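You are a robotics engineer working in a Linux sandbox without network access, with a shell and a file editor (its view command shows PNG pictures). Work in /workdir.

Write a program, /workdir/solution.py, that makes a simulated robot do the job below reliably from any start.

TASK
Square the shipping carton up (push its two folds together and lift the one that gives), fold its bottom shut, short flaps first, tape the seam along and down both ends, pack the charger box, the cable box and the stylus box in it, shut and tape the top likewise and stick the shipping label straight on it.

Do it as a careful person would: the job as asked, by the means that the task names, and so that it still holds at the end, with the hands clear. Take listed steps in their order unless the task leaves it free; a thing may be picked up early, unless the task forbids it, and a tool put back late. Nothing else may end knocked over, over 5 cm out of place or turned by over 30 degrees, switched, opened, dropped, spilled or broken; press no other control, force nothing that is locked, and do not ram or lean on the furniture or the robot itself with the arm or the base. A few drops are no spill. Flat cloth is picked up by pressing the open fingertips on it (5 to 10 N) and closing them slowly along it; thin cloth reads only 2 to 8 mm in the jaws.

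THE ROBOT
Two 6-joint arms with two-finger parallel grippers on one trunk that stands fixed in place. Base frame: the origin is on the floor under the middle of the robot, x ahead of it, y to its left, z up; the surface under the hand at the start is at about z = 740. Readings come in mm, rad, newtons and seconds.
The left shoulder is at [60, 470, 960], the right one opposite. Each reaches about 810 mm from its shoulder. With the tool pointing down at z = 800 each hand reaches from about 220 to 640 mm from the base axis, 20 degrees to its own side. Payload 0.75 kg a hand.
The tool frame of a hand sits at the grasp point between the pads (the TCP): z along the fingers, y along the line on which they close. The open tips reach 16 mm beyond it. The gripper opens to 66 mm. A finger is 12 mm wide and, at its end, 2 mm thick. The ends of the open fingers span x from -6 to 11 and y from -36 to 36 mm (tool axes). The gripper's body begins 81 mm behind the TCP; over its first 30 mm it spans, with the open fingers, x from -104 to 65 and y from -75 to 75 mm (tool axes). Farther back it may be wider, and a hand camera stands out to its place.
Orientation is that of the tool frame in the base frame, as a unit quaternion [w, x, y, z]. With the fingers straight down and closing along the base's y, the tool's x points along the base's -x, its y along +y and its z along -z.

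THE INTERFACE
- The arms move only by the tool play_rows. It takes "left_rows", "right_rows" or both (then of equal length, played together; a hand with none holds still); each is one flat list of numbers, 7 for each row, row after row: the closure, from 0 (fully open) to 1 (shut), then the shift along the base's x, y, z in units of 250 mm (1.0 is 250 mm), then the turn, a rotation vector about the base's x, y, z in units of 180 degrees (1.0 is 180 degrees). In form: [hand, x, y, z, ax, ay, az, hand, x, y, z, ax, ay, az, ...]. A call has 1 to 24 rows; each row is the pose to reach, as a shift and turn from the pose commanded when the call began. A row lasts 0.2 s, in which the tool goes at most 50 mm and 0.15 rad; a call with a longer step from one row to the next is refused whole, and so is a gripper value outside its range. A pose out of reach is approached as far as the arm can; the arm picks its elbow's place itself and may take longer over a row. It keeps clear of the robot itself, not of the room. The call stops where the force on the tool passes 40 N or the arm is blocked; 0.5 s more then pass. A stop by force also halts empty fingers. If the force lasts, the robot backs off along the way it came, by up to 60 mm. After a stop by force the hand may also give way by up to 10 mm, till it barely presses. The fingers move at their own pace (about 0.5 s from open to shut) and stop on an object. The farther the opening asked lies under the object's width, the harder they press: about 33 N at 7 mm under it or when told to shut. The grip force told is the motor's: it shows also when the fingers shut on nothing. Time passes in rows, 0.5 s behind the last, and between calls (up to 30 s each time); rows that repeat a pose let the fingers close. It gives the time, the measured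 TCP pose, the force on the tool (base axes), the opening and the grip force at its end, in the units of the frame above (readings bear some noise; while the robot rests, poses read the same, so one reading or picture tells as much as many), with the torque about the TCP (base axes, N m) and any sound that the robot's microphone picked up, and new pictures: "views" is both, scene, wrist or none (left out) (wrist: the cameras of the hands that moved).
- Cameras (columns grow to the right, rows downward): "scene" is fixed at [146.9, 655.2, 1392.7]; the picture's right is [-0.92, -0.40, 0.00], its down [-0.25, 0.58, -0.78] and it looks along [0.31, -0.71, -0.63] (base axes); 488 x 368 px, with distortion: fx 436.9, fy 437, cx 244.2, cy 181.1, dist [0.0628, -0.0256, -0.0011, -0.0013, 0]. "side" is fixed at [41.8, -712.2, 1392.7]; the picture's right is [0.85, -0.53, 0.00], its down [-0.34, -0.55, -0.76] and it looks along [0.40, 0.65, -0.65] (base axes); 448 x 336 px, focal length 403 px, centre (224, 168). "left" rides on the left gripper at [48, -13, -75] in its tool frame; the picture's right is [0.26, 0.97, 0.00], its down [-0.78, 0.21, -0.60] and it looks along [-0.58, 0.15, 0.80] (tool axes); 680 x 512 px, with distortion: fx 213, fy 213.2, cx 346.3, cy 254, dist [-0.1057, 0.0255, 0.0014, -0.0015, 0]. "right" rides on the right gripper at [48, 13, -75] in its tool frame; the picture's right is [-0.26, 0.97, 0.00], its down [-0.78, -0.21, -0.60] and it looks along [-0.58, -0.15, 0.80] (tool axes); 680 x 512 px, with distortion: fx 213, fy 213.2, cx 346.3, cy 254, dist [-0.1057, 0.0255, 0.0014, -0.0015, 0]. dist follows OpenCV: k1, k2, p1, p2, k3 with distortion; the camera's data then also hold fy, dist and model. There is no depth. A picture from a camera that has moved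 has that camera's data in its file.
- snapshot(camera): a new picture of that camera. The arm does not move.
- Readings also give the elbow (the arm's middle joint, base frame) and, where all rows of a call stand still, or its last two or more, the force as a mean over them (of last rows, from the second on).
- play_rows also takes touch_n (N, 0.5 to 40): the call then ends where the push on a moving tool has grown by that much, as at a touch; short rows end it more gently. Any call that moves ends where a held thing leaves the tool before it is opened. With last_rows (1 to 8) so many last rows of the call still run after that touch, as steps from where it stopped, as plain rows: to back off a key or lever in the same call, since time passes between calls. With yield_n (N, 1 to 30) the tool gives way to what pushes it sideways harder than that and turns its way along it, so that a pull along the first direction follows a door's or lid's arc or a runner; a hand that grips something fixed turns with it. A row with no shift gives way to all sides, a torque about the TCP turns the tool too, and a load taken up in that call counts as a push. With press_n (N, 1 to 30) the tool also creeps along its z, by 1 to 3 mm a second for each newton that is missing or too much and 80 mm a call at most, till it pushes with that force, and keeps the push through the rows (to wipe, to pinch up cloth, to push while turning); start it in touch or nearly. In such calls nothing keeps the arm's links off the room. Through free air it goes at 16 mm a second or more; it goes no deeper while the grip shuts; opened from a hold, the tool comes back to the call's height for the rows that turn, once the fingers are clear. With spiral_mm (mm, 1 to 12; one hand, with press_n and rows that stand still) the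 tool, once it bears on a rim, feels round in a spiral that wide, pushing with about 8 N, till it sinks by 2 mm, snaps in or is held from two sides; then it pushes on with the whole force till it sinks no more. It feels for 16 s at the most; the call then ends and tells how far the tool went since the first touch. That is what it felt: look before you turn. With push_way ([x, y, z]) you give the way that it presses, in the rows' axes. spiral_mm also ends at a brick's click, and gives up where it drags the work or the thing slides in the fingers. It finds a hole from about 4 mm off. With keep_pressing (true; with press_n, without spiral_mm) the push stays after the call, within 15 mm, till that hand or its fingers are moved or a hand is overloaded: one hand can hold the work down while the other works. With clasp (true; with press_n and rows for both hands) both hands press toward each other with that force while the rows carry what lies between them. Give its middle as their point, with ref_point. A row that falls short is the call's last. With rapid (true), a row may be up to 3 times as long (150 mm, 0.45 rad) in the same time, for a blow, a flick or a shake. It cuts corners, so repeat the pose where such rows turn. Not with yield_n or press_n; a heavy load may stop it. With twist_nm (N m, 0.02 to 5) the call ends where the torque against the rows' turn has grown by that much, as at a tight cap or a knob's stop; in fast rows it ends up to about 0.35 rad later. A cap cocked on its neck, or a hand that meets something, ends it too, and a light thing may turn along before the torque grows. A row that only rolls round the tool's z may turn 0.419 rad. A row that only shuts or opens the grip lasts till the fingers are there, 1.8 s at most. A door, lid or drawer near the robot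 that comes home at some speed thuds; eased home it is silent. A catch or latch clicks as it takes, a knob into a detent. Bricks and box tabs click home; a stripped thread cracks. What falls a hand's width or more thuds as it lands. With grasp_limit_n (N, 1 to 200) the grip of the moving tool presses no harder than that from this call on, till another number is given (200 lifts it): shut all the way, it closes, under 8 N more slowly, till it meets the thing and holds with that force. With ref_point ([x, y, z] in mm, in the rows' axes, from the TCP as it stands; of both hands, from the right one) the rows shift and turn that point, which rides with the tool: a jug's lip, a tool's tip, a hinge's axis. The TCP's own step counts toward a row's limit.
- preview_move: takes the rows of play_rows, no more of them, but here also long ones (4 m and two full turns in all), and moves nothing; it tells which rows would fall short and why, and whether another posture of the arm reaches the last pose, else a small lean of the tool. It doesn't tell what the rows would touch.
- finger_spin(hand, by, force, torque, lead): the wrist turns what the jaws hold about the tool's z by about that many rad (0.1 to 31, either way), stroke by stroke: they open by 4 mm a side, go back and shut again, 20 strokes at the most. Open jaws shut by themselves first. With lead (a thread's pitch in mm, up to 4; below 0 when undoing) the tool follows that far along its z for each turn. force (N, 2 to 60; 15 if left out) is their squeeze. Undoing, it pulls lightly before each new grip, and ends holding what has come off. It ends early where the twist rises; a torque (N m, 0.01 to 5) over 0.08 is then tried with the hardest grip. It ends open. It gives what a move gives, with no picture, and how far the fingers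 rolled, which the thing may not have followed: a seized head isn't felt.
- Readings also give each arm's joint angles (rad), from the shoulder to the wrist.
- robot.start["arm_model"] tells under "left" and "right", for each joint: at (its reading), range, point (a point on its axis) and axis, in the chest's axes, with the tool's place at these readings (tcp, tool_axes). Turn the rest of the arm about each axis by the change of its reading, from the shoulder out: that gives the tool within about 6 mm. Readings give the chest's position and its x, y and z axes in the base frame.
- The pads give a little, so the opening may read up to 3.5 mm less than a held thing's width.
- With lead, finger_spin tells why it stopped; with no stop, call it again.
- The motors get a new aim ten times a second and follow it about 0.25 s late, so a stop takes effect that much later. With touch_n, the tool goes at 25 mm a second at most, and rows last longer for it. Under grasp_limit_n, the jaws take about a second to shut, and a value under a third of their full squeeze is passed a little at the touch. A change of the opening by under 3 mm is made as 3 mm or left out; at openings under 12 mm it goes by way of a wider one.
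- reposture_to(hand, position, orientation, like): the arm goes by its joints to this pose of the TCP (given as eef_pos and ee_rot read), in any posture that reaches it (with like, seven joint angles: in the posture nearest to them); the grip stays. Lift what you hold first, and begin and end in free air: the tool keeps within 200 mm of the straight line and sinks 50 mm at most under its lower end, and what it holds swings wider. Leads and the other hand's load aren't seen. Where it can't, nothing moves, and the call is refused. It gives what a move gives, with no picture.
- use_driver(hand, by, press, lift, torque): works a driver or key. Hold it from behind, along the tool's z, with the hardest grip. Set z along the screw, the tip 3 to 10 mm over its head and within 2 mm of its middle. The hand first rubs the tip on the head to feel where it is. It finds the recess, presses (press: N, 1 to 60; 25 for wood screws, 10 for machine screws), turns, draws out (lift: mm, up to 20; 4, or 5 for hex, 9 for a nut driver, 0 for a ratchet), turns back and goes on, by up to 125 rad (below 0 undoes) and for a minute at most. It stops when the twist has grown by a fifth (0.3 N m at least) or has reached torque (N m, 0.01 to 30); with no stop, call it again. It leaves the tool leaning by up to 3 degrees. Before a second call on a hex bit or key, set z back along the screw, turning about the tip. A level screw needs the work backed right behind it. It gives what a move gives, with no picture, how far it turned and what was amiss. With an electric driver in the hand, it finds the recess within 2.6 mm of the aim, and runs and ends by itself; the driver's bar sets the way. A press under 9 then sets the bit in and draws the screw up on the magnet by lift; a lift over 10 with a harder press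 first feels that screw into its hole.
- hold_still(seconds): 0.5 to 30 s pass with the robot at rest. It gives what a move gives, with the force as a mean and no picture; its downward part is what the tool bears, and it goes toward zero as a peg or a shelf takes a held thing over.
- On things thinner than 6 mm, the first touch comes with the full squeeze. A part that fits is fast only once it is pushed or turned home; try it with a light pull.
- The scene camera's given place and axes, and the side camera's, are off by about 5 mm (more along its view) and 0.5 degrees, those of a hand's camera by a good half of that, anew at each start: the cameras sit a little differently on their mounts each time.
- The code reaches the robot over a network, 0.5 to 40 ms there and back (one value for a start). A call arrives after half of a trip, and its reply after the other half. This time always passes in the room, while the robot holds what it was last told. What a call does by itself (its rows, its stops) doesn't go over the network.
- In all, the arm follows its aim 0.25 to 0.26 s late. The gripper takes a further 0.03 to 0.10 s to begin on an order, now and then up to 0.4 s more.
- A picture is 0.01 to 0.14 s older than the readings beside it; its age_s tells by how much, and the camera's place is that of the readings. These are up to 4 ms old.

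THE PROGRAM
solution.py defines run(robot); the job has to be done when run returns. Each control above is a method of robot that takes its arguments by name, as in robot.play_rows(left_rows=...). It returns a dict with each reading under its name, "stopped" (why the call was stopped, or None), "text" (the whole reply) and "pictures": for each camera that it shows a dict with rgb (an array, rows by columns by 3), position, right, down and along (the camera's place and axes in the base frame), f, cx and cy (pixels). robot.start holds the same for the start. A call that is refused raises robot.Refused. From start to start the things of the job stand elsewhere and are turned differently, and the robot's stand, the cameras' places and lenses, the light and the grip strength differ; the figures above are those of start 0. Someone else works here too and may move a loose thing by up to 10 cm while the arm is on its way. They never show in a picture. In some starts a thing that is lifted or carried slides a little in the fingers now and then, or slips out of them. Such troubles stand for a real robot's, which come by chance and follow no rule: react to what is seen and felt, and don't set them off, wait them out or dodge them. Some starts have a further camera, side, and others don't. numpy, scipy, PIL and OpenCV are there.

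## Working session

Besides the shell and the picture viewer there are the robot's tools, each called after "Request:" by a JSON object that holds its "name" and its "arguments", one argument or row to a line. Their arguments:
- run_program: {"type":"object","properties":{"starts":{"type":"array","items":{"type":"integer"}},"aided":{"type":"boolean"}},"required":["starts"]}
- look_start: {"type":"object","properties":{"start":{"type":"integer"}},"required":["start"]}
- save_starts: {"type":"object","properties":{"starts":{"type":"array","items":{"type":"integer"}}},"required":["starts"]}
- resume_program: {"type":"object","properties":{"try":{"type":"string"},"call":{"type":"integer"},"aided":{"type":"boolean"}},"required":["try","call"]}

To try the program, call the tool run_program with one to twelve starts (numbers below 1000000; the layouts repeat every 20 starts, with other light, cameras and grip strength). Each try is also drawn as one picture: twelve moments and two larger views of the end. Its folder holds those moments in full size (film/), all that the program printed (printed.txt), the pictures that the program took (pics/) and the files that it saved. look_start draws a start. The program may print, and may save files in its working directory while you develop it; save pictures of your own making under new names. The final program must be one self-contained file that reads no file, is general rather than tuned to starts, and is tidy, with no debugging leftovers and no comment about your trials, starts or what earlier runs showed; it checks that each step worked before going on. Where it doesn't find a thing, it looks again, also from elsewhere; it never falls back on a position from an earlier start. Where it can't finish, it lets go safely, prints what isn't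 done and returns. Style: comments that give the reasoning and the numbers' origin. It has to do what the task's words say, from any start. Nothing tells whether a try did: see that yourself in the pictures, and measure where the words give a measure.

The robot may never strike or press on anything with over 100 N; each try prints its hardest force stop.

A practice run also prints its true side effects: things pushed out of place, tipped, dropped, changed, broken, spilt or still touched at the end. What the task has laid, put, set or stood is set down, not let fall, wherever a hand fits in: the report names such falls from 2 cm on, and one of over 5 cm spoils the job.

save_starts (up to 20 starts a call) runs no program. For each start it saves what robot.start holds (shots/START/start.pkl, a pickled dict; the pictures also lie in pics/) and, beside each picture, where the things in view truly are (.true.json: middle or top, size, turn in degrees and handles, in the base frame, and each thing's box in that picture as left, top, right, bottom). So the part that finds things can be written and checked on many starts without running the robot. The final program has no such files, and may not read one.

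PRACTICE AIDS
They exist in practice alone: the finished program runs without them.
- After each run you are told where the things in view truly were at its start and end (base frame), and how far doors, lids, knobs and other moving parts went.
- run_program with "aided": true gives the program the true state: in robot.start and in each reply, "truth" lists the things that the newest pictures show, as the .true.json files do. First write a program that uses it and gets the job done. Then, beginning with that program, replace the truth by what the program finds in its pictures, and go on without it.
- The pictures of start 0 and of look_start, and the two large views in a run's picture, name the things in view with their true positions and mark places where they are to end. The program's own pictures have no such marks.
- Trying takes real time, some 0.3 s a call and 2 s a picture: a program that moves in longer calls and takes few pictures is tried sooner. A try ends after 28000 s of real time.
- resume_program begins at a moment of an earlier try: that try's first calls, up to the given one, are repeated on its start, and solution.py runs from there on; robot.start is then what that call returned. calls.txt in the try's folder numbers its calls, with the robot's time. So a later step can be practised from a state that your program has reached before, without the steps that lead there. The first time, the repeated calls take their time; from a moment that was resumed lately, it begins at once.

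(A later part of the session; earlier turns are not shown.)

View /tmp/a.png

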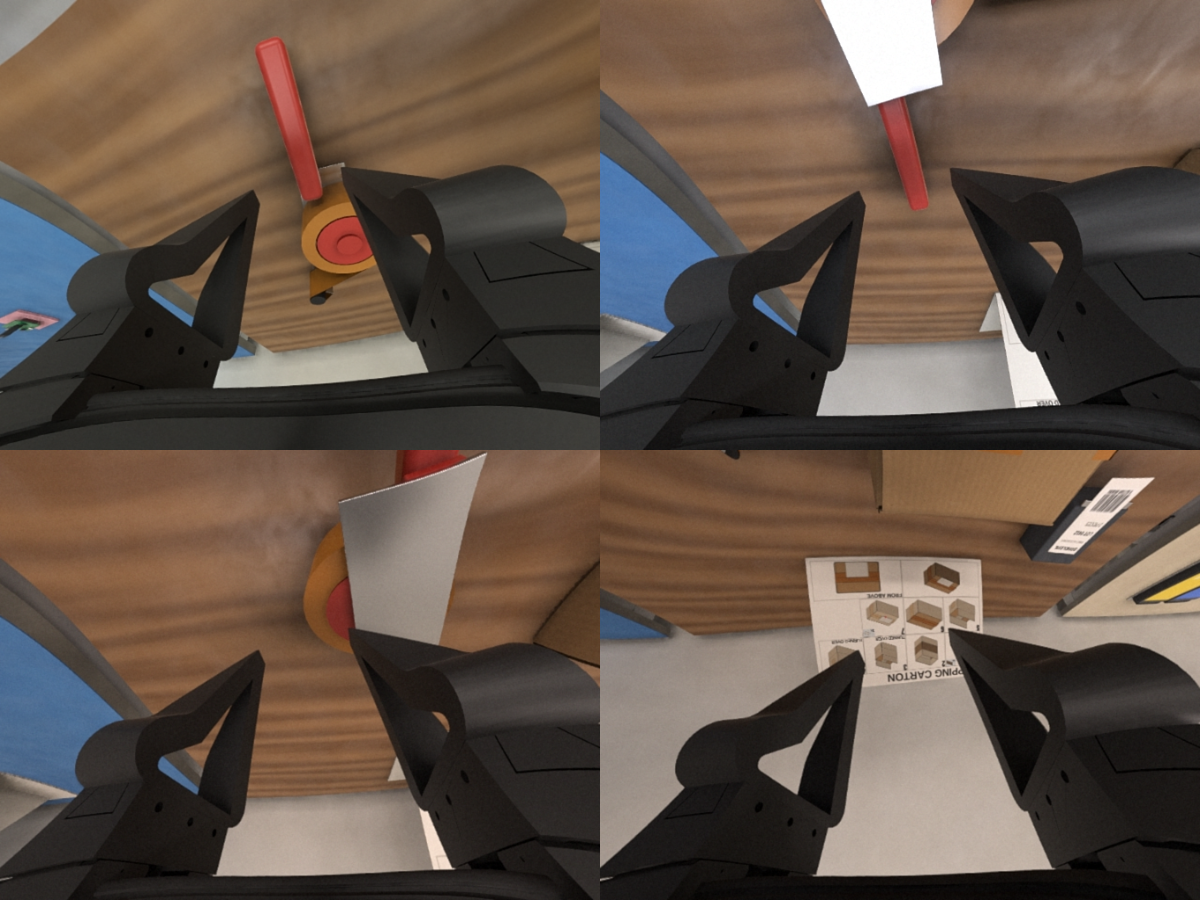

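```bash
cd /workdir && wc -l src/*.py && cat src/80_tape.py
```

```text
   170 src/10_geom.py
   332 src/20_motion.py
   212 src/30_view.py
   135 src/40_calibrate.py
    77 src/45_carton.py
   197 src/50_see.py
    72 src/55_see_carton.py
    31 src/56_see_held.py
   137 src/58_sight.py
   146 src/60_boxes.py
   430 src/70_form.py
   220 src/80_tape.py
    74 src/85_label.py
   187 src/90_run.py
  2420 total


# ----------------------------------------------------------------- the taping
# The gun's frame, as it lies: origin in the middle of its outline, x toward the roller, z up.

ROLLER, HANDLE = vec(142, -50, 0), vec(-73, -17.5, 0)
GUN_BALLS = np.array([(38, 10, 0, 60), (143, -47, -12, 14), (143, -47, 12, 14), (100, -20, 0, 30),
                      (-140, -17, 0, 20), (-110, -17, 0, 20), (-80, -17, 0, 20)], float)
TOP, END = RIM[FAR] + BOARD / 2, LONG / 2 + BOARD
# The gun can turn about the line between the fingertips. The arm reaches the whole track with the gun
# upright and the fingers leaning 40 to 60 degrees from it.
LEAN = 50


def raised(gun, elevation, lean):
    """The tool at the handle of a gun that is raised about its roller's end."""
    grip = at(turn(EY, elevation, (150, 0, -29)), HANDLE)
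    return gun @ tipped(grip, 0, 90 - lean, 0, CONTACT)


def lean_of(hold):
    return np.degrees(np.arctan2(hold[0, 0], hold[2, 0]))


def leaning(lean):
    """The gun in the tool's frame."""
    return inv(raised(np.eye(4), 90, lean)) @ turn(EY, 90, (150, 0, -29))


def set_hold(job, hold):
    job.hold = hold
    job.rig.arms["right"].load = np.c_[at(hold, GUN_BALLS[:, :3]), GUN_BALLS[:, 3]]


def take_gun(job):
    """Grip the handle from above and lift it; the gun turns in the fingers till it hangs."""
    rig = job.rig
    rig.grip({"right": 50}, grasp_limit_n=FIRM)
    for _ in range(4):
        planned = job.gun
        rig.approach("right", [[moved(raised(planned, 0, 0), z * EZ) for z in (90, 0)]], ("gun", "table"), -5)
        sight_gun(job)
        if gap(planned, job.gun)[0] < 20:
            # The second look comes at the last moment, with the fingertips just over the handle.
            planned = job.gun
            rig.move({"right": moved(raised(planned, 0, 0), 28 * EZ)})
            rig.settle("right")
            sight_gun(job)
            if gap(planned, job.gun)[0] < 8:
                break
    else:
        raise Failed("the tape gun does not lie still")
    job.gun_place = job.gun if job.gun_place is None else job.gun_place
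    grip = raised(job.gun, 0, 0)
    rig.move({"right": grip}, 60)
    rig.settle("right")
    rig.grip({"right": 0})
    rig.move({"right": [moved(grip, 100 * EZ), grip @ shift(0, 0, -280) @ turn(EY, -15)]})
    del rig.things["gun"]
    hang(job)


def hang(job):
    """Tilt the hand and ease the grip by stages, so that the gun sinks toward plumb without swinging through.
    At 10 N it stops some 10 degrees short; at 7 N it would slide."""
    rig, wanted = job.rig, LEAN - 8 * job.carton.turned
    tilt = wanted + 7
    for _ in range(6):
        rig.move({"right": tipped((job.site[0, 3] - 10, -520, TABLE + 310), 0, 90 - tilt, 0, CONTACT)})
        for limit in (22, 15, 10.5, FIRM):
            rig.grip({"right": 0}, rest=2, grasp_limit_n=limit)
        set_hold(job, leaning(tilt - 10))
        sight_hold(job)
        lack = wanted - lean_of(job.hold)
        if abs(lack) < 10:
            return
        tilt = np.clip(tilt + 0.7 * lack, 20, 80)
    raise Failed("the tape gun does not hang right")


def return_gun(job):
    rig = job.rig
    steps = [(70, 60), (60, 54), (45, 42), (30, 28), (15, 12), (5, 3), (0, 0)]
    run = [moved(raised(job.gun_place, *steps[0]), 50 * EZ)] + [raised(job.gun_place, *step) for step in steps]
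    rig.move({"right": [tipped((job.site[0, 3] + 10, -500, TABLE + 330), 0, 90 - LEAN, 0, CONTACT), run[0]]})
    rig.settle("right")
    rig.move({"right": run[1:]}, 70)
    rig.grip({"right": 50})
    rig.arms["right"].load = NO_LOAD
    job.put_gun(job.gun_place)
    rig.move({"right": moved(run[-1], 90 * EZ)})
    sight_gun(job)


def track(job, y, z, tilt, twist=0):
    """The tool pose that has the roller's axle over the seam at y, z above the top; the tape trails to the left.
    At tilt 0 the gun is upright; more leans its handle to the right. A twist of the hand about the handle
    presses the roller to the right."""
    return (job.carton.frame @ shift(0, y, TOP + z) @ turn(EX, tilt) @ pose(rot=np.column_stack([-EZ, EY, EX]))
            @ pose(-ROLLER) @ turn(EZ, -twist, HANDLE) @ inv(job.hold))


def roller_at(job):
    return at(inv(job.carton.frame) @ job.rig.arms["right"].tool @ job.hold, ROLLER) - TOP * EZ


def heard(job, sound):
    return sound in (job.rig.reply.get("heard") or "")


def roll(job, steps, speed=45):
    """Go through (y, z, tilt) steps; True if tape was heard coming off the roll."""
    job.rig.move({"right": [track(job, *step) for step in steps]}, speed)
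    watch_gun(job, steps[-1])
    return heard(job, "rip")


def steer(job, y, z, tilt):
    """Bring the roller, free of the carton, to a place: the gun has play in the fingers and the tape pulls.
    Gives what has to be added to the command."""
    extra = np.zeros(3)
    for _ in range(4):
        job.rig.move({"right": moved(track(job, y, z, tilt), job.carton.frame[:3, :3] @ extra)}, 80)
        sight_hold(job)
        watch_gun(job, ('steer', y, z, tilt))
        lack = vec(0, y, z) - roller_at(job)
        if np.abs(lack).max() < 4:
            break
        extra += job.carton.frame[:3, :3].T @ (job.rig.arms["right"].goal[:3, 3] - job.rig.arms["right"].tool[:3, 3]) - extra
    return extra


def hold_flaps(job):
    """The left hand's open fingertips press both long flaps shut, near the left end."""
    rig = job.rig
    runs = [[job.carton.frame @ tipped((0, 70, TOP + z), -90, dip, roll_) for z in (75, 0)]
            for dip in (40, 45) for roll_ in (0, 180)]
    rig.grip({"left": 66})
    shut = runs[rig.approach("left", runs, ("carton", "flaps"))][1]
    # The wrist is soft: 22 mm of overlap make about 10 N.
    rig.move({"left": moved(shut, -22 * EZ)}, 60)
    job.carton.flaps[UPPER_FLAPS, [NEAR, FAR]] = 90
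    job.set_carton(job.carton)


def along_top(job, start, tilt):
    """The tape's drag keeps the roller some 30 mm behind the hand, so the last stretch goes by sight."""
    roll(job, np.linspace((start, -4, tilt), (-END + 4, -4, 10), 4)[1:])
    sight_hold(job)
    roll(job, [(-END - 2, -4, 10)])


def down_right_end(job):
    roll(job, [(-END - 10, 18, 15), *np.linspace((-END - 24, 14, 25), (-END - 26, 4, 78), 7)], 80)
    _, dy, dz = steer(job, -END - 21, -4, 78)
    roll(job, [(-END + 2 + dy, -4 + dz, 78)])
    roll(job, [(-END + 2 + dy, -50 + dz, 78)])
    # The tape parts when the gun is tipped and drawn away.
    for away in (130, 170, 210):
        roll(job, [(-END - away, -45, 40)], 70)
        if heard(job, "snap"):
            break
    roll(job, [(-END - 110, 60, 20)], 100)


def up_left_end(job):
    """The upright gun is pressed on the wall by twisting the hand, till the tape is heard to take. Measuring the gun
    anew at each step takes up its play, which would turn the roller off the seam."""
    roll(job, [(0, 60, 0), (END + 40, 35, 0)], 120)
    _, dy, dz = steer(job, END + 32, -48, 0)
    pin_down(job, (-58, 75, TOP), (-20, -30))
    for twist in range(3, 18, 2):
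        stuck = roll(job, [(END + 8 + dy, -48 + dz, 0, twist)])
        sight_hold(job)
        if stuck:
            break
    for z in (-48, -30, -12):
        twist += 1 if roll(job, [(END + 8 + dy, z + dz, 0, twist + 2)], 30) or z == -48 else 3
        sight_hold(job)
    roll(job, [(END + 8 + dy, -2 + dz, 0, twist), (END + 8 + dy, 6 + dz, 0, 3), (END + 6 + dy, 18 + dz, 0, 2)], 30)
    sight_hold(job)
    roll(job, [(END - 10 + dy, 18 + dz, 0, 2), (END - 10 + dy, -4, 0, 2)])
    sight_carton(job, ())


def tack(job):
    """A first strip from the middle to the right end holds the flaps, which frees the left hand."""
    for _ in range(4):
        views = sight_carton(job, ["left"])
        if job.carton.taped or sum(-100 < s < -10 for s in tape_gaps(job, views)) < 3:
            job.carton.taped, job.carton.flaps[UPPER_FLAPS] = True, 90
            return job.set_carton(job.carton)
        hold_flaps(job)
        roll(job, [(-END - 60, 90, 25), (0, 45, 25)], 120)
        steer(job, 0, 30, 25)
        roll(job, [(0, -4, 25)])
        along_top(job, 0, 25)
        down_right_end(job)
        let_go(job)
    raise Failed("the tape does not hold the flaps")


def tape(job):
    """Tack the flaps, then run a strip from end wall to end wall, till the pictures show no gap in it."""
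    for _ in range(3):
        park(job.rig, "left")
        take_gun(job)
        tack(job)
        park(job.rig, "left")
        up_left_end(job)
        along_top(job, END - 40, 0)
        lift_off(job)
        hold_flaps(job)
        down_right_end(job)
        let_go(job)
        return_gun(job)
        gaps = tape_gaps(job, sight_carton(job)); print('   gaps', gaps)
        if not len(gaps) and np.all(np.array(gap(job.gun, job.gun_place)) < (30, 0.3)):
            return
    raise Failed("the tape has gaps")
```

```bash
cd /workdir && cat src/90_run.py && cat go && cat exp/go.py
```

```text
# -------------------------------------------------------------- the whole job

BOXES = {"stylus box": (160, 32, 22), "cable box": (96, 45, 24), "charger box": (80, 52, 36)}   # in packing order


class Box:
    def __init__(self, name):
        self.name, self.size, self.frame, self.packed = name, BOXES[name], None, False

    def balls(self):
        length, width, _ = self.size
        return np.c_[at(self.frame, np.outer(np.linspace(width - length, length - width, 5) / 2, EX)), np.full(5, width / 2)]


class Job:
    """What is known of the things on the table; it keeps the arms' obstacles in step."""

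    def __init__(self, rig):
        self.rig = rig
        self.boxes = {name: Box(name) for name in BOXES}
        self.carton = None          # till the flat carton is opened
        self.doubts = []            # how else the carton may stand, till it is seen again
        self.gun_place = None       # where the tape gun was first taken from

    def put(self, box, frame):
        box.frame = frame
        self.rig.things[box.name] = [block(frame, box.size)]

    def put_inside(self, box):
        box.packed = True
        self.rig.things.pop(box.name, None)

    def put_gun(self, frame):
        self.gun = frame
        self.rig.things["gun"] = [block(frame, (110, 110, 58), (38, 10, 0)), block(frame, (130, 55, 58), (90, -32, 0)),
                                  block(frame, (200, 24, 34), (-53, -17.5, 0))]

    def put_label(self, frame):
        self.label = frame
        self.rig.things["label"] = [block(frame, LABEL + (2,))]
        self.rig.things["feeder"] = [block(frame, (118, 120, 75), (26, 0, -37.5))]

    def put_leaflet(self, frame):
        self.rig.things["leaflet"] = [block(frame @ shift(0, s * 48, 133) @ turn(EX, s * 20), (420, 4, 282)) for s in (-1, 1)]

    def lay_flat(self, frame):
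        self.flat = frame
        self.rig.things.update({"carton": [block(frame, (254, 370, 24))], "flaps": [], "worked flaps": []})

    def set_carton(self, carton, worked=()):
        self.carton = carton
        blocks = carton.blocks()
        self.rig.things["carton"] = blocks[:4] + blocks[8:]
        self.rig.things["flaps"] = [blocks[4 + k] for k in range(4) if k not in worked]
        self.rig.things["worked flaps"] = [blocks[4 + k] for k in worked]

    def expect(self, carton):
        self.doubts.append(self.carton)
        self.set_carton(carton)


def lying_room(job, flat):
    """The least gap that the flat carton has here. Its near flaps may overhang the table, but not its walls."""
    corners = at(flat, [(x, y, 10) for x in (-117, 0, 117) for y in (-175, -60, 60, 175)])
    return min(clearance(np.c_[corners, np.full(12, 10)], job.rig.blocks(("carton", "table", *BOXES))),
               corners[:, 0].min() - job.front + 55)


def squaring_room(job, flat):
    """The least gap that the hands and the carton have while it is squared here and stood up at the site."""
    rig, skip = job.rig, ("carton", "table", "arm", *BOXES)
    swing = at(flat, [(x, y, z) for x in (-117, 117) for y in (-35, 100, 185, 280) for z in (60, 110, 150)])
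    room = min(lying_room(job, flat), clearance(np.c_[swing, np.full(len(swing), 10)], rig.blocks(skip)))
    for hand, runs, opening in (("left", pin_runs, 0), ("right", scoop_runs, 66),
                                ("right", lambda f: lift_runs(lying(f).frame, job.site, -8), 24)):
        room = min(room, rig.best(hand, runs(flat), skip, opening)[2]) if room > 0 else room
    return room


def plan(job):
    """Choose the site, where the carton stands for all later work, and the place where it is squared: the nearest
    one that has room even if the carton misses it by 6 mm and 2 degrees. The carton has to lie about straight,
    since a stretched arm is too soft."""
    job.site = flat_pose(max(385, job.front + 110), -212, 10)
    if abs(yaw_of(job.flat)) < 13 and (room := squaring_room(job, job.flat)) > 2:
        return room, job.flat
    places = [flat_pose(x, y, yaw) for x in range(300, 460, 10) for y in range(-350, -150, 20)
              for yaw in (-10, 0, 10, np.clip(yaw_of(job.flat), -10, 10))]
    best = (-8, None)
    for place in sorted(places, key=lambda f: np.dot(gap(f, job.flat), (1, 150))):
        room = np.inf
        for miss in ((-6, 0, 2), (6, 0, -2), (6, 0, 2), (-6, 0, -2)):
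            room = min(room, squaring_room(job, place @ flat_pose(*miss, 0))) if room > best[0] else room
        best = max(best, (room, place), key=lambda b: b[0])
        if best[0] > 2:
            break
    if best[1] is None:
        raise Failed("no room to square the carton")
    return best


def make_room(job):
    room, place = plan(job)
    print('site', job.site[:2, 3], 'flat', job.flat[:2, 3], yaw_of(job.flat), 'place', place[:2, 3], yaw_of(place), room)
    clear_away(job, zones(place, job.site) + zones(job.flat, job.site)[:1])
    for attempt in range(10):
        sight_flat(job); print('   flat', job.flat[:2, 3], round(yaw_of(job.flat), 1))
        if squaring_room(job, job.flat) > min(room, 2) - 1 and (abs(yaw_of(job.flat)) < 14 or attempt > 4):
            return clear_away(job, zones(job.flat, job.site))
        if not (gap(job.flat, place)[1] > 0.04 and swivel(job, place)):
            drag(job, place)
    raise Failed("the flat carton did not come to its place")


def square(job):
    """The carton's walls spring back, so they have to rest at 70 degrees at least."""
    for press in (0, 2, 3, 3):
        angle = 90 + job.carton.skew if job.carton else 0
        if angle > 70:
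            return
        if job.carton:
            flat = job.carton.frame @ inv(lying(np.eye(4), angle).frame)
            job.flat = flat_pose(*flat[:2, 3], yaw_of(flat))
        if angle < 12:
            job.carton = None
            job.lay_flat(job.flat)
            make_room(job)
        open_up(job, angle if job.carton else 2, press)
        sight_carton(job)
    raise Failed("the carton does not stay open")


def back_off(job):
    """After a mishap the gun goes back to its place, and the hands let go and draw back the way they point."""
    rig = job.rig
    for hand, arm in reversed(rig.arms.items()):
        with contextlib.suppress(Failed, rig.robot.Refused):
            if "gun" not in rig.things and job.gun_place is not None and hand == "right" and arm.width > 12:
                rig.line({hand: moved(arm.goal, vec(0, -40, max(TABLE + 420 - arm.goal[2, 3], 0)))})
                return_gun(job)
        with contextlib.suppress(Failed, rig.robot.Refused):
            arm.load = NO_LOAD
            rig.grip({hand: min(arm.width + 14, 66)}, grasp_limit_n=FIRM)
            if arm.goal[2, 3] < TABLE + 280:
                rig.line({hand: arm.goal @ shift(0, 0, -55)})
                rig.line({hand: moved(arm.goal, 50 * EZ)})
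    for doubt in job.doubts:
        rig.things["carton"] += doubt.blocks()
    for hand in HANDS:
        with contextlib.suppress(Failed, rig.robot.Refused):
            park(rig, hand)


def finish(job):
    for hand in HANDS:
        park(job.rig, hand)


STEPS = [("finding the things", survey), ("squaring the carton", square), ("standing it up", stand_up),
         ("folding the bottom shut", fold_shut), ("taping the bottom", tape), ("turning it over", turn_over),
         ("opening the top", splay), ("packing", pack), ("folding the top shut", fold_shut), ("taping the top", tape),
         ("labelling", stick_label), ("clearing the hands", finish)]


def work_at(job, name, step):
    """Each step goes on from what the cameras show, so after a mishap it is simply begun again."""
    for attempt in range(4):
        try:
            if attempt and job.carton:
                sight_carton(job)
            step(job)
            return True
        except (Failed, job.rig.robot.Refused) as trouble:
            print("Trouble with %s: %s." % (name, trouble))
            back_off(job)
    return False


def run(robot):
    job = Job(Rig(robot))
    for k, step in enumerate(STEPS):
        if not work_at(job, *step):
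            print("Not done: " + ", ".join(name for name, _ in STEPS[k:-1]) + ".")
            return
    print("The carton is packed, taped and labelled.")
#!/bin/bash
# go LAST [state.pkl] : build the pipeline (steps < LAST) with the logging harness (real perception)
cd /workdir
{ cat src/*.py exp/h.py exp/go.py exp/chk.py $MORE; echo "LAST=$1"; python3 -c "
import sys
print('STATE=',repr(open(sys.argv[1],'rb').read()) if len(sys.argv)>1 else None)" $2; } > solution.py
python3 -m py_compile solution.py && rm -rf __pycache__
def state_of(job):
    import copy; g=job.rig
    return copy.deepcopy(dict(job={a:b for a,b in vars(job).items() if a not in('rig','boxes','carton','doubts')},boxes={n:vars(b) for n,b in job.boxes.items()},carton=vars(job.carton) if job.carton else None,things=g.things,fixed=g.fixed,doubts=[vars(c) for c in job.doubts]))
def checkpoint(job,k): save(step=k,**state_of(job))
def restore(g,S):
    job=Job(g)
    if S:
        vars(job).update(S['job'])
        for n,b in S['boxes'].items(): vars(job.boxes[n]).update(b)
        if S['carton']: job.carton=Carton(None); vars(job.carton).update(S['carton'])
    return job
_back_off=back_off
def back_off(job):
    import traceback; e=sys.exc_info(); print('#%d TROUBLE'%job.rig.robot.n,repr(e[1]),' '.join('%s:%d'%(f.name,f.lineno) for f in traceback.extract_tb(e[2]))); st(); snap(); _back_off(job)
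def main(g,S):
    job=restore(g,S)
    if S: snap()
    for k in range(S.get('step',0),LAST):
        t=time.process_time(); print('==',k,STEPS[k][0]); ok=work_at(job,*STEPS[k]); print('   cpu %.0f t %.0f'%(time.process_time()-t,g.reply['t']),end=' ')
        if not ok: print('GAVE UP at',STEPS[k][0]); print('GAVE UP at',STEPS[k][0],file=sys.__stdout__); break
        checkpoint(job,k+1)
    snap()
```

```bash
cd /workdir && cat src/10_geom.py src/20_motion.py src/45_carton.py
```

```text
import contextlib
import functools
import itertools

import numpy as np
import cv2
from scipy import ndimage, optimize
from scipy.spatial.transform import Rotation

HANDS = ("left", "right")
TABLE = 740.0                   # height of the table top (task sheet)
EX, EY, EZ = np.eye(3)


class Failed(Exception):
    """A step did not work and cannot be put right."""


# ------------------------------------------------------------------ geometry
# Poses are 4 x 4 matrices in mm; angles in the task's steps are in degrees.

def vec(*a):
    return np.array(a, float)


def unit(v):
    return np.asarray(v, float) / np.linalg.norm(v)


def pose(p=(0, 0, 0), rot=None):
    t = np.eye(4)
    t[:3, 3] = p
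    if rot is not None:
        t[:3, :3] = rot
    return t


def shift(x, y, z):
    return pose((x, y, z))


def rot_of(v):
    return cv2.Rodrigues(np.asarray(v, float))[0]


def rotvec(rot):
    return Rotation.from_matrix(rot[:3, :3]).as_rotvec()


def turn(axis, degrees, about=(0, 0, 0)):
    rot = rot_of(unit(axis) * np.radians(degrees))
    return pose(np.asarray(about, float) - rot @ about, rot)


def inv(t):
    return pose(-t[:3, :3].T @ t[:3, 3], t[:3, :3].T)


def at(t, points):
    return np.asarray(points, float) @ t[:3, :3].T + t[:3, 3]


def moved(t, d):
    return pose(t[:3, 3] + d, t[:3, :3])


def aim(p, z, y):
    """Tool pose at p with the fingers along z, closing as nearly along y as can be."""
    z = unit(z)
    y = unit(y - z * np.dot(y, z))
    return pose(p, np.column_stack([np.cross(y, z), y, z]))


def flat_pose(x, y, yaw, z=TABLE):
    return shift(x, y, z) @ turn(EZ, yaw)


def yaw_of(t):
    return np.degrees(np.arctan2(t[1, 0], t[0, 0]))


def wrap(degrees, period=360.0):
    return (degrees + period / 2) % period - period / 2


def gap(a, b):
    """Distance in mm and angle in rad between two poses."""
    cos = (np.sum(a[:3, :3] * b[:3, :3]) - 1) / 2
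    return np.linalg.norm(a[:3, 3] - b[:3, 3]), np.arccos(np.clip(cos, -1, 1))


def blend(a, b, s):
    step = rot_of(s * rotvec(b[:3, :3] @ a[:3, :3].T))
    return pose(a[:3, 3] + s * (b[:3, 3] - a[:3, 3]), step @ a[:3, :3])


def nudged(t, d):
    """The pose shifted by d[:3] and turned about its own origin by the rotation vector d[3:]."""
    return pose(t[:3, 3] + d[:3], rot_of(d[3:6]) @ t[:3, :3])


def offset(a, b):
    """The six numbers that nudge a into b."""
    return np.r_[b[:3, 3] - a[:3, 3], rotvec(b[:3, :3] @ a[:3, :3].T)]


# ---------------------------------------------------------------- kinematics
# Link lengths and joint ranges as robot.start["arm_model"] gives them; its third joint is fixed.

SIDE = {"left": -1, "right": 1}
UPPER_OUT, UPPER, FOREARM, HAND = 60.0, 300.0, 300.0, 199.7
# Two ranges are cut short: the elbow stays out of the room behind the robot, and bent, since near the
# stretched arm the joints' friction reads as 40 N on the tool.
LIMITS = np.array([[-3.054, 3.054], [-0.9, 1.221], [0.6, 3.106],
                   [-3.054, 3.054], [-1.832, 2.199], [-3.054, 3.054]])
TOOL_AXES = np.array([[0, 0, 1.0], [0, 1, 0], [-1, 0, 0]])


def tipped(p, heading, dip, roll=0, tip=(4, 0, 16)):
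    """Tool pose that has its point tip at p; at roll 0 the jaws are level and the camera is underneath."""
    return pose(p) @ turn(EZ, heading) @ turn(EY, dip) @ pose(rot=TOOL_AXES) @ turn(EZ, roll) @ pose(-vec(*tip))


def shoulder(hand):
    return vec(60, -470 * SIDE[hand], 960)


def spin(axis, a):
    c, s = np.cos(a), np.sin(a)
    return np.array([[[1, 0, 0], [0, c, -s], [0, s, c]], [[c, 0, s], [0, 1, 0], [-s, 0, c]],
                     [[c, -s, 0], [s, c, 0], [0, 0, 1]]][axis])


def chain(hand, q):
    """Tool pose, the six joint axes and a point on each."""
    s, top = SIDE[hand], shoulder(hand)
    waist = spin(2, s * q[0])
    elbow = top + waist @ spin(1, q[1]) @ (UPPER_OUT, 0, UPPER)
    fore = waist @ spin(1, q[1] + q[2] - np.pi / 2)
    wrist = elbow + FOREARM * fore[:, 0]
    rolled = fore @ spin(0, s * q[3])
    last = rolled @ spin(1, q[4]) @ spin(0, s * q[5])
    axes = np.array([s * EZ, waist[:, 1], waist[:, 1], s * fore[:, 0], rolled[:, 1], s * last[:, 0]])
    points = np.array([top, top, elbow, wrist, wrist, wrist])
    return pose(wrist + HAND * last[:, 0], last @ TOOL_AXES), axes, points


def forward(hand, q):
    return chain(hand, q)[0]


def jacobian(hand, q):
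    tool, axes, points = chain(hand, q)
    return np.vstack([np.cross(axes, tool[:3, 3] - points).T, axes.T])


def inverse(hand, tool, flip=False):
    """Joint angles with the elbow up; beyond reach the elbow's angle comes out under its limit."""
    s = SIDE[hand]
    w = tool[:3, 3] - HAND * tool[:3, 2] - shoulder(hand)
    heading, out = np.arctan2(w[1], w[0]), np.hypot(w[0], w[1])
    upper, crook = np.hypot(UPPER_OUT, UPPER), np.arctan2(UPPER_OUT, UPPER)
    cos = (w @ w - upper ** 2 - FOREARM ** 2) / (2 * upper * FOREARM)
    bend = np.arccos(np.clip(cos, -1, 1))
    lift = np.arctan2(out, w[2]) - crook - np.arctan2(FOREARM * np.sin(bend), upper + FOREARM * np.cos(bend))
    elbow = bend + crook if cos <= 1 else 1 - cos
    m = (spin(2, heading) @ spin(1, lift + bend + crook - np.pi / 2)).T @ tool[:3, :3] @ TOOL_AXES.T
    f = -1 if flip else 1
    return vec(s * heading, lift, elbow, s * np.arctan2(f * m[1, 0], -f * m[2, 0]),
               f * np.arccos(np.clip(m[0, 0], -1, 1)), s * np.arctan2(f * m[0, 1], f * m[0, 2]))


# ----------------------------------------------------------------------- arms
# The readings come from the motors. What truly holds differs from them by a fixed offset in each
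# joint and a shift of the arm's foot, and the hand's camera sits a little off its place. All poses
# in the task's steps are true ones; Arm converts.

ROW_UNITS = vec(250, 250, 250, np.pi, np.pi, np.pi)
STICTION = vec(3, 10, 7.5, 4, 4, 3) / 1000       # rad that each joint trails its command, measured
SAG = vec(0, 67, 15, 85, 85, 0) / 1e6            # rad for each mm of lever, measured
NO_LOAD = np.zeros((0, 4))


class Arm:
    def __init__(self, hand):
        self.hand = hand
        self.error = np.zeros(15)     # joint offsets (6), shift of the foot (3), camera mount (6)
        self.friction = STICTION
        self.opening = 66.0
        self.load = NO_LOAD           # balls round what the hand holds, in the tool frame

    def read(self, reply):
        w, x, y, z = reply[self.hand + "_ee_rot"]
        self.reading = pose(reply[self.hand + "_eef_pos"], Rotation.from_quat([x, y, z, w]).as_matrix())
        self.joints = np.array(reply[self.hand + "_joint angles"])[[0, 1, 3, 4, 5, 6]]
        self.force = np.array(reply[self.hand + "_force"])
        self.width = reply[self.hand + "_opening"]

    def forget(self):
        """At the start and after a stop the rows count from the command that holds the arm where it is."""
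        self.q, self.way = self.joints, np.zeros(6)
        self.sent = self.command(self.q)

    def true(self, q, error=None):
        error = self.error if error is None else error
        return moved(forward(self.hand, q + error[:6]), error[6:9])

    @property
    def tool(self):
        """Where the tool truly is."""
        return self.true(self.joints) @ inv(forward(self.hand, self.joints)) @ self.reading

    @property
    def goal(self):
        """Where the tool was last told to be."""
        return self.true(self.q)

    def solve(self, tool, flip):
        return inverse(self.hand, moved(tool, -self.error[6:9]), flip) - self.error[:6]

    def trace(self, poses, q):
        """Joint angles along the poses, going on from q; angles run on past their limits."""
        path = []
        for tool in poses:
            both = [self.solve(tool, flip) for flip in (False, True)]
            both = [q + wrap(b - q, 2 * np.pi) for b in both]
            q = min(both, key=lambda b: np.abs(b - q).sum())
            path.append(q)

    def command(self, q, blocked=False, trim=0):
        """The pose to ask for so that the joints, which trail and sag, come to q; blocked ones do not turn."""
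        if not blocked:
            self.way = np.clip(self.way + (q - self.q) / 0.002, -1, 1)
        self.q = q
        # Sag and the shoulder's friction grow with the lever (mm) of the weight beyond each joint.
        tool, axes, points = chain(self.hand, q)
        middles = np.tile((points[3] + tool[:3, 3]) / 2, (6, 1))
        middles[1] = 0.35 * points[2] + 0.4 * points[3] + 0.25 * tool[:3, 3]
        lever = (np.cross(middles - points, -EZ) * axes).sum(1)
        self.friction = STICTION + vec(0, 23e-6, 0, 0, 0, 0) * np.abs(lever)
        return forward(self.hand, q + self.way * self.friction - SAG * lever + trim)

    def balls(self, q, opening=None):
        """Balls (x, y, z, radius) that cover the arm, its hand and its load."""
        half = (self.opening if opening is None else opening) / 2
        tool, _, points = chain(self.hand, q + self.error[:6])
        fingers = [(x, s * (half + y), z, r) for s in (-1, 1) for x, y, z, r in FINGER]
        local = np.vstack([fingers, BODY, (48, 13 * SIDE[self.hand], -80, 21), self.load])
        links = [points[3] + s * (points[2] - points[3]) for s in np.linspace(0, 1, 7)] + [(points[1] + points[2]) / 2]
        centres = np.vstack([at(tool, local[:, :3]), links]) + self.error[6:9]
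        return np.c_[centres, np.r_[local[:, 3], 40, 40, 42, 42, 42, 45, 55, 55]]


# The gripper as balls in the tool frame, from the task sheet and from the hands' views of each other.
FINGER = [(2, 1, 12, 4), (3, 3, 0, 7), (5, 7, -18, 12), (8, 12, -42, 20), (6, 14, -68, 22)]
BODY = [(-5, y, -100, 26) for y in (-56, -28, 0, 28, 56)] + [
    (-55, 0, -108, 28), (-82, 0, -108, 27), (0, 0, -135, 40), (0, 0, -170, 40)]


def block(frame, size, centre=(0, 0, 0)):
    """An obstacle: the inverse of its pose and half its size."""
    return inv(frame @ pose(centre)), np.asarray(size, float) / 2


def clearance(balls, blocks, others=None):
    """The least gap between the balls and the blocks or the other balls."""
    frames, halves = np.array([b[0] for b in blocks]), np.array([b[1] for b in blocks])
    out = np.abs(balls[:, :3] @ frames[:, :3, :3].transpose(0, 2, 1) + frames[:, None, :3, 3]) - halves[:, None]
    gaps = np.linalg.norm(np.maximum(out, 0), axis=2) + np.minimum(out.max(2), 0) - balls[:, 3]
    if others is None:
        return gaps.min()
    apart = np.linalg.norm(balls[:, None, :3] - others[:, :3], axis=2) - balls[:, 3:] - others[:, 3]
    return min(gaps.min(), apart.min())


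def slack(path):
    """How far the joints stay from their limits, in rad."""
    return min((path - LIMITS[:, 0]).min(), (LIMITS[:, 1] - path).min())


def densify(waypoints, mm, rad):
    """Straight lines through the waypoints ({hand: poses}) in steps that all hands take together."""
    lists = list(waypoints.values())
    out = [[] for _ in lists]
    for i in range(1, len(lists[0])):
        steps = int(max(max(np.divide(gap(w[i - 1], w[i]), (mm, rad))) for w in lists)) + 1
        for rows, w in zip(out, lists):
            rows += [blend(w[i - 1], w[i], (k + 1) / steps) for k in range(steps)]
    return dict(zip(waypoints, out))


def between(a, b, rad):
    steps = int(np.abs((b - a) * (2, 2, 1.5, 1, 1, 0.7)).max() / rad) + 1
    return [a + (b - a) * (k + 1) / steps for k in range(steps)]


def find_way(start, goal, free):
    """Joint waypoints from start to goal by two random trees that grow together (RRT-Connect)."""
    def open_line(a, b):
        return all(free(q) for q in between(a, b, 0.05))

    if open_line(start, goal):
        return [start, goal]
    random = np.random.default_rng(0)
    trees = [[[start]], [[goal]]]
    for round_ in range(1500):
        spread = vec(0.4, 0.5, 0.5, 0.6, 0.6, 0.6) * (0.5 + round_ / 150)
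        target = start + (goal - start) * random.uniform(-0.1, 1.1) + random.normal(size=6) * spread
        target = np.clip(target, LIMITS[:, 0] + 0.1, LIMITS[:, 1] - 0.1)
        ends = []
        for tree in trees[::1 if round_ % 2 else -1]:
            branch = min(tree, key=lambda b: np.abs(b[-1] - target).sum())
            reached = list(itertools.takewhile(free, between(branch[-1], target, 0.05)))
            if not reached:
                break
            tree.append(branch + [reached[-1]])
            ends.append(reached[-1])
            target = reached[-1]
        if len(ends) == 2 and np.allclose(*ends):
            way = trees[0][-1] + trees[1][-1][-2::-1]
            way = [start] + [q for a, b in zip(way, way[1:]) for q in between(a, b, 0.3)]
            short = [0]
            while short[-1] < len(way) - 1:
                short.append(next((k for k in range(len(way) - 1, short[-1] + 1, -1)
                                   if open_line(way[short[-1]], way[k])), short[-1] + 1))
            return [way[k] for k in short]
    raise Failed("no free way for the arm")


class Rig:
    """Both arms, and the things that they have to keep clear of."""

    def __init__(self, robot):
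        self.robot = robot
        self.arms = {hand: Arm(hand) for hand in HANDS}
        self.fixed = {name: View(picture).camera for name, picture in robot.start["pictures"].items() if name not in HANDS}
        self.take(robot.start)
        for arm in self.arms.values():
            arm.forget()
        # The robot's platform has its top at z = 833 and its front at x = 175.
        self.things = {"table": [block(shift(400, 0, TABLE - 100), (3000, 3000, 200))],
                       "robot": [block(shift(0, 0, 815), (350, 1240, 40))]
                       + [block(pose(shoulder(h)), (190, 190, 200), (0, 0, -60)) for h in HANDS]}

    def take(self, reply):
        self.reply = reply
        for arm in self.arms.values():
            arm.read(reply)

    def other(self, hand):
        return self.arms[HANDS[hand == "left"]]

    def blocks(self, ignore=()):
        return [b for name, group in self.things.items() if name not in ignore for b in group]

    def room(self, hand, q, ignore=(), opening=None):
        """The gap between this arm at q and all else."""
        arm, other = self.arms[hand], self.other(hand)
        room = clearance(arm.balls(q, opening)[:-2], self.blocks(ignore), None if "arm" in ignore else other.balls(other.q))
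        if room < 30:
            # The robot keeps clear of its own body by its readings, errors and all.
            as_read = arm.balls(q - arm.error[:6], opening)[:-2] - np.r_[arm.error[6:9], 0]
            room = min(room, clearance(as_read, self.things["robot"]))
        return room

    def play(self, paths, rest=0, blocked=False, **options):
        """Run joint paths of equal length. False if the robot stopped on the way."""
        return self.send({hand: [self.arms[hand].command(q, blocked) for q in paths[hand]] for hand in paths}, rest, **options)

    def send(self, commands, rest=0, **options):
        arms = [self.arms[hand] for hand in commands]
        rows = densify({arm.hand: [arm.sent] + commands[arm.hand] for arm in arms}, 48, 0.145)
        rows = {hand: poses + poses[-1:] * rest for hand, poses in rows.items()}
        for first in range(0, len(rows[arms[0].hand]), 24):
            part = {a.hand + "_rows": [float(x) for t in rows[a.hand][first:first + 24]
                                       for x in (1 - a.opening / 66, *offset(a.sent, t) / ROW_UNITS)] for a in arms}
            self.take(self.robot.play_rows(**part, **options))
            if self.reply["stopped"]:
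                for arm in self.arms.values():
                    arm.forget()
                return False
            if "out of reach" in self.reply["text"]:
                # The call has ended at a pose that is not told; a move to where it is makes it known.
                for arm in arms:
                    arm.forget()
                    with contextlib.suppress(self.robot.Refused):
                        self.reposture(arm.hand, arm.joints)
                return False
            for arm in arms:
                arm.sent = rows[arm.hand][first:first + 24][-1]
        return True

    def line(self, waypoints, speed=100, rest=0, **options):
        """Straight lines through true poses ({hand: pose or poses}), at about this speed in mm/s."""
        waypoints = {hand: [self.arms[hand].goal] + list(np.reshape(w, (-1, 4, 4))) for hand, w in waypoints.items()}
        paths = {hand: self.arms[hand].trace(poses, self.arms[hand].q)
                 for hand, poses in densify(waypoints, speed / 5, min(speed / 1200, 0.12)).items()}
        if min(slack(path) for path in paths.values()) < -0.01:
            raise Failed("a move lies out of the arm's reach")
        return self.play(paths, rest, **options)

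    def settle(self, *hands, within=1.5, tries=3):
        """Take out what the joints still lack; only for hands that touch nothing."""
        for _ in range(tries):
            commands = {}
            for arm in (a for a in map(self.arms.get, hands) if gap(a.tool, a.goal)[0] > within):
                # Friction swallows small reversals, so a joint that went too far backs off and comes the same way again.
                q, lack = arm.q, arm.q - arm.trace([arm.tool], arm.q)[0]
                again = (np.abs(lack) > 0.001) & (lack * arm.way < np.abs(lack))
                back = arm.command(q - np.where(arm.way < 0, -0.005, 0.005) * again, trim=lack)
                commands[arm.hand] = [back] * 3 + [arm.command(q, trim=lack)]
            if not commands or not self.send(commands):
                return
            # Rows are relative, so counting from the plain command keeps the correction for later moves.
            for arm in map(self.arms.get, commands):
                arm.sent = arm.command(arm.q)

    def insist(self, *hands):
        """Ask once more for what soft joints under load have not given."""
        arms = [self.arms[hand] for hand in hands]
        self.move({a.hand: moved(a.goal, np.clip(a.goal[:3, 3] - a.tool[:3, 3], -18, 18)) for a in arms}, 60)

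    def grip(self, openings, rest=0, **options):
        for hand, opening in openings.items():
            self.arms[hand].opening = opening
        return self.play({hand: [self.arms[hand].q] for hand in openings}, rest, **options)

    def rate(self, hand, poses, ignore=(), opening=None, enough=15):
        """The better wrist posture for a run of poses: (merit, first joint angles, least gap)."""
        arm = self.arms[hand]
        poses = [poses[0]] + densify({hand: poses}, 25, 0.15)[hand]
        best = (-np.inf, None, -np.inf)
        for flip in (False, True):
            path = arm.trace(poses, arm.solve(poses[0], flip))
            spare = slack(path)
            if spare < 0.03 or np.abs(path[:, 4]).min() < 0.12:
                continue
            gap_ = min(self.room(hand, q, ignore, opening) for q in path)
            # A straight wrist swings round fast, so it costs merit, as do joints near their ends.
            swing = np.abs(np.diff(path[:, 3])).max(initial=0)
            merit = (min(gap_, enough) + 30 * min(spare, 0.25) - 60 * max(swing - 0.25, 0)
                     - 0.5 * np.abs(path[0] - arm.q).sum() - 2 * max(np.abs(path[:, 3]).max() - 1.6, 0))
            best = max(best, (merit, path[0], gap_), key=lambda b: b[0])
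        return best

    def best(self, hand, runs, ignore=(), opening=None, enough=15):
        """Of several runs of poses the best one's number, its first joint angles and its least gap."""
        rated = [self.rate(hand, run, ignore, opening, enough) for run in runs]
        k = max(range(len(runs)), key=lambda k: rated[k][0])
        return k, rated[k][1], rated[k][2]

    def approach(self, hand, runs, ignore=(), least=0, opening=None):
        """Go to where the best of the runs begins; gives its number."""
        k, q, gap_ = self.best(hand, runs, ignore, opening)
        print("   approach", hand, k, "of", len(runs), "gap %.0f" % gap_, q)
        if gap_ < least:
            raise Failed("the %s hand has no room" % hand)
        self.travel(hand, q)
        self.settle(hand)
        return k

    def move(self, waypoints, speed=100, rest=0, **options):
        """A line that nothing should stop."""
        if not self.line(waypoints, speed, rest, **options):
            raise Failed("a move was stopped (%s)" % (self.reply["stopped"] or "out of reach"))

    def travel(self, hand, goal, ignore=(), margin=30):
        """Go to joint angles, or to a pose, round all that is known to stand in the way."""
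        arm = self.arms[hand]
        if np.ndim(goal) == 2:
            goal = self.rate(hand, [goal], ignore)[1]
            if goal is None:
                raise Failed("a place lies out of the arm's reach")
        if np.abs(goal - arm.q).max() < 0.01:
            return
        ends = [(arm.true(q), self.room(hand, q, ignore)) for q in (arm.q, goal)]

        def free(q):
            # The margin narrows toward an end that is itself close to something.
            tool = arm.true(q)
            need = min(margin, *(gap_ - 2 + 0.15 * gap(tool, end)[0] for end, gap_ in ends))
            return self.room(hand, q, ignore) >= need

        way = find_way(arm.q, goal, free)
        path = [q for a, b in zip(way, way[1:]) for q in between(a, b, 0.11)]
        # Poses do not tell the wrist which way to bend on from straight; there it goes by its joints.
        straight = ndimage.binary_dilation([abs(q[4]) < 0.15 for q in path])
        for by_joints, run in itertools.groupby(zip(straight, path), key=lambda s: s[0]):
            run = [q for _, q in run]
            if not (all(self.reposture(hand, q) for q in run[::-6][::-1]) if by_joints else self.play({hand: run})):
                raise Failed("the %s arm did not get through" % hand)

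    def reposture(self, hand, q):
        arm, tool = self.arms[hand], forward(hand, q)
        x, y, z, w = Rotation.from_matrix(tool[:3, :3]).as_quat()
        self.take(self.robot.reposture_to(hand=hand, position=tool[:3, 3].tolist(), orientation=[w, x, y, z],
                                          like=np.insert(q, 2, 0).tolist()))
        for stopped in self.arms.values() if self.reply["stopped"] else [arm]:
            stopped.forget()
        arm.sent = arm.reading
        return not self.reply["stopped"]


# ----------------------------------------------------------------- the carton
# Its frame: origin in its middle, y along the seams toward its left end, z toward the flaps that
# are worked on. The sizes are measured on the flat carton; the walls are hinged at their inner faces.

LONG, WIDE, BOARD, FLAP = 220.0, 150.0, 3.5, 76.0
FAR, LEFT, NEAR, RIGHT = range(4)
RIM = (50.5, 47.0, 50.5, 47.0)          # the flaps' creases, from the middle
STANDING = RIM[FAR] + FLAP               # the middle's height while it stands on its open flaps
SPAN = (LONG, WIDE, LONG, WIDE)
UPPER_FLAPS, LOWER_FLAPS = 0, 1


class Carton:
    def __init__(self, frame, skew=0.0):
        self.frame = frame
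        self.skew = skew                 # degrees by which the end walls stand off square
        self.flaps = np.zeros((2, 4))    # degrees by which each flap is folded in
        self.taped = False               # tape holds the upper flaps shut

    @property
    def stands(self):
        return self.frame[2, 2] > 0.7

    @property
    def turned(self):
        """It has been turned over: its shut bottom is the lower end."""
        return self.flaps[LOWER_FLAPS].min() > 80

    def moved_to(self, frame, skew=None):
        other = Carton(frame, self.skew if skew is None else skew)
        other.flaps, other.taped = self.flaps.copy(), self.taped
        return other

    def wall(self, side):
        """A wall's frame: origin in the middle of the board, x outward, z as the carton's."""
        s = np.radians(self.skew)
        place = (shift(0, LONG / 2, 0) @ turn(EZ, 90 + self.skew) if side % 2
                 else shift(WIDE / 2 * np.cos(s), WIDE / 2 * np.sin(s), 0))
        return self.frame @ turn(EZ, 180 * (side // 2)) @ place @ shift(BOARD / 2, 0, 0)

    def flap(self, side, end=UPPER_FLAPS, angle=None):
        """A flap's frame: origin in the middle of its crease, x out of its outer face, z toward its edge."""
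        angle = self.flaps[end, side] if angle is None else angle
        return self.wall(side) @ turn(EX, 180 * end) @ shift(0, 0, RIM[side]) @ turn(EY, -angle)

    def panels(self):
        """Middle and size of each wall and flap."""
        return [(self.wall(k), (BOARD, SPAN[k], 2 * RIM[k])) for k in range(4)] + [
            (self.flap(k, end) @ shift(0, 0, FLAP / 2), (BOARD, SPAN[k] - 6, FLAP)) for end in (0, 1) for k in range(4)]

    def blocks(self):
        return [block(*panel) for panel in self.panels()]

    def changed(self, x=0, y=0, yaw=0, skew=0, *flaps):
        """A copy that is shifted on the table, turned about its middle, sheared, and has its upper flaps folded on."""
        other = self.moved_to(nudged(self.frame, vec(x, y, 0, 0, 0, np.radians(yaw))), self.skew + skew)
        if not self.stands:
            other.frame[2, 3] = TABLE + BOARD + WIDE / 2 * np.cos(np.radians(other.skew))
        other.flaps[UPPER_FLAPS, :len(flaps)] += np.multiply(flaps, not self.taped)
        return other

    def flap_edges(self, side, end=UPPER_FLAPS, angle=None):
        """A flap's three free edges; the long one in two halves."""
        half = SPAN[side] / 2 - 3
        corners = at(self.flap(side, end, angle), [(1, -half, 0), (1, -half, FLAP), (1, 0, FLAP), (1, half, FLAP), (1, half, 0)])
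        return list(zip(corners, corners[1:]))

    def edges(self):
        """The walls' corners and creases, and the flaps' edges."""
        edges = []
        for side in range(4):
            half, rim = SPAN[side] / 2 + BOARD / 2, RIM[side]
            corners = at(self.wall(side), [(0, -half, rim), (0, half, rim), (0, half, -rim), (0, -half, -rim)])
            edges += list(zip(corners, corners[1:])) + self.flap_edges(side) + self.flap_edges(side, LOWER_FLAPS)
        return edges
```

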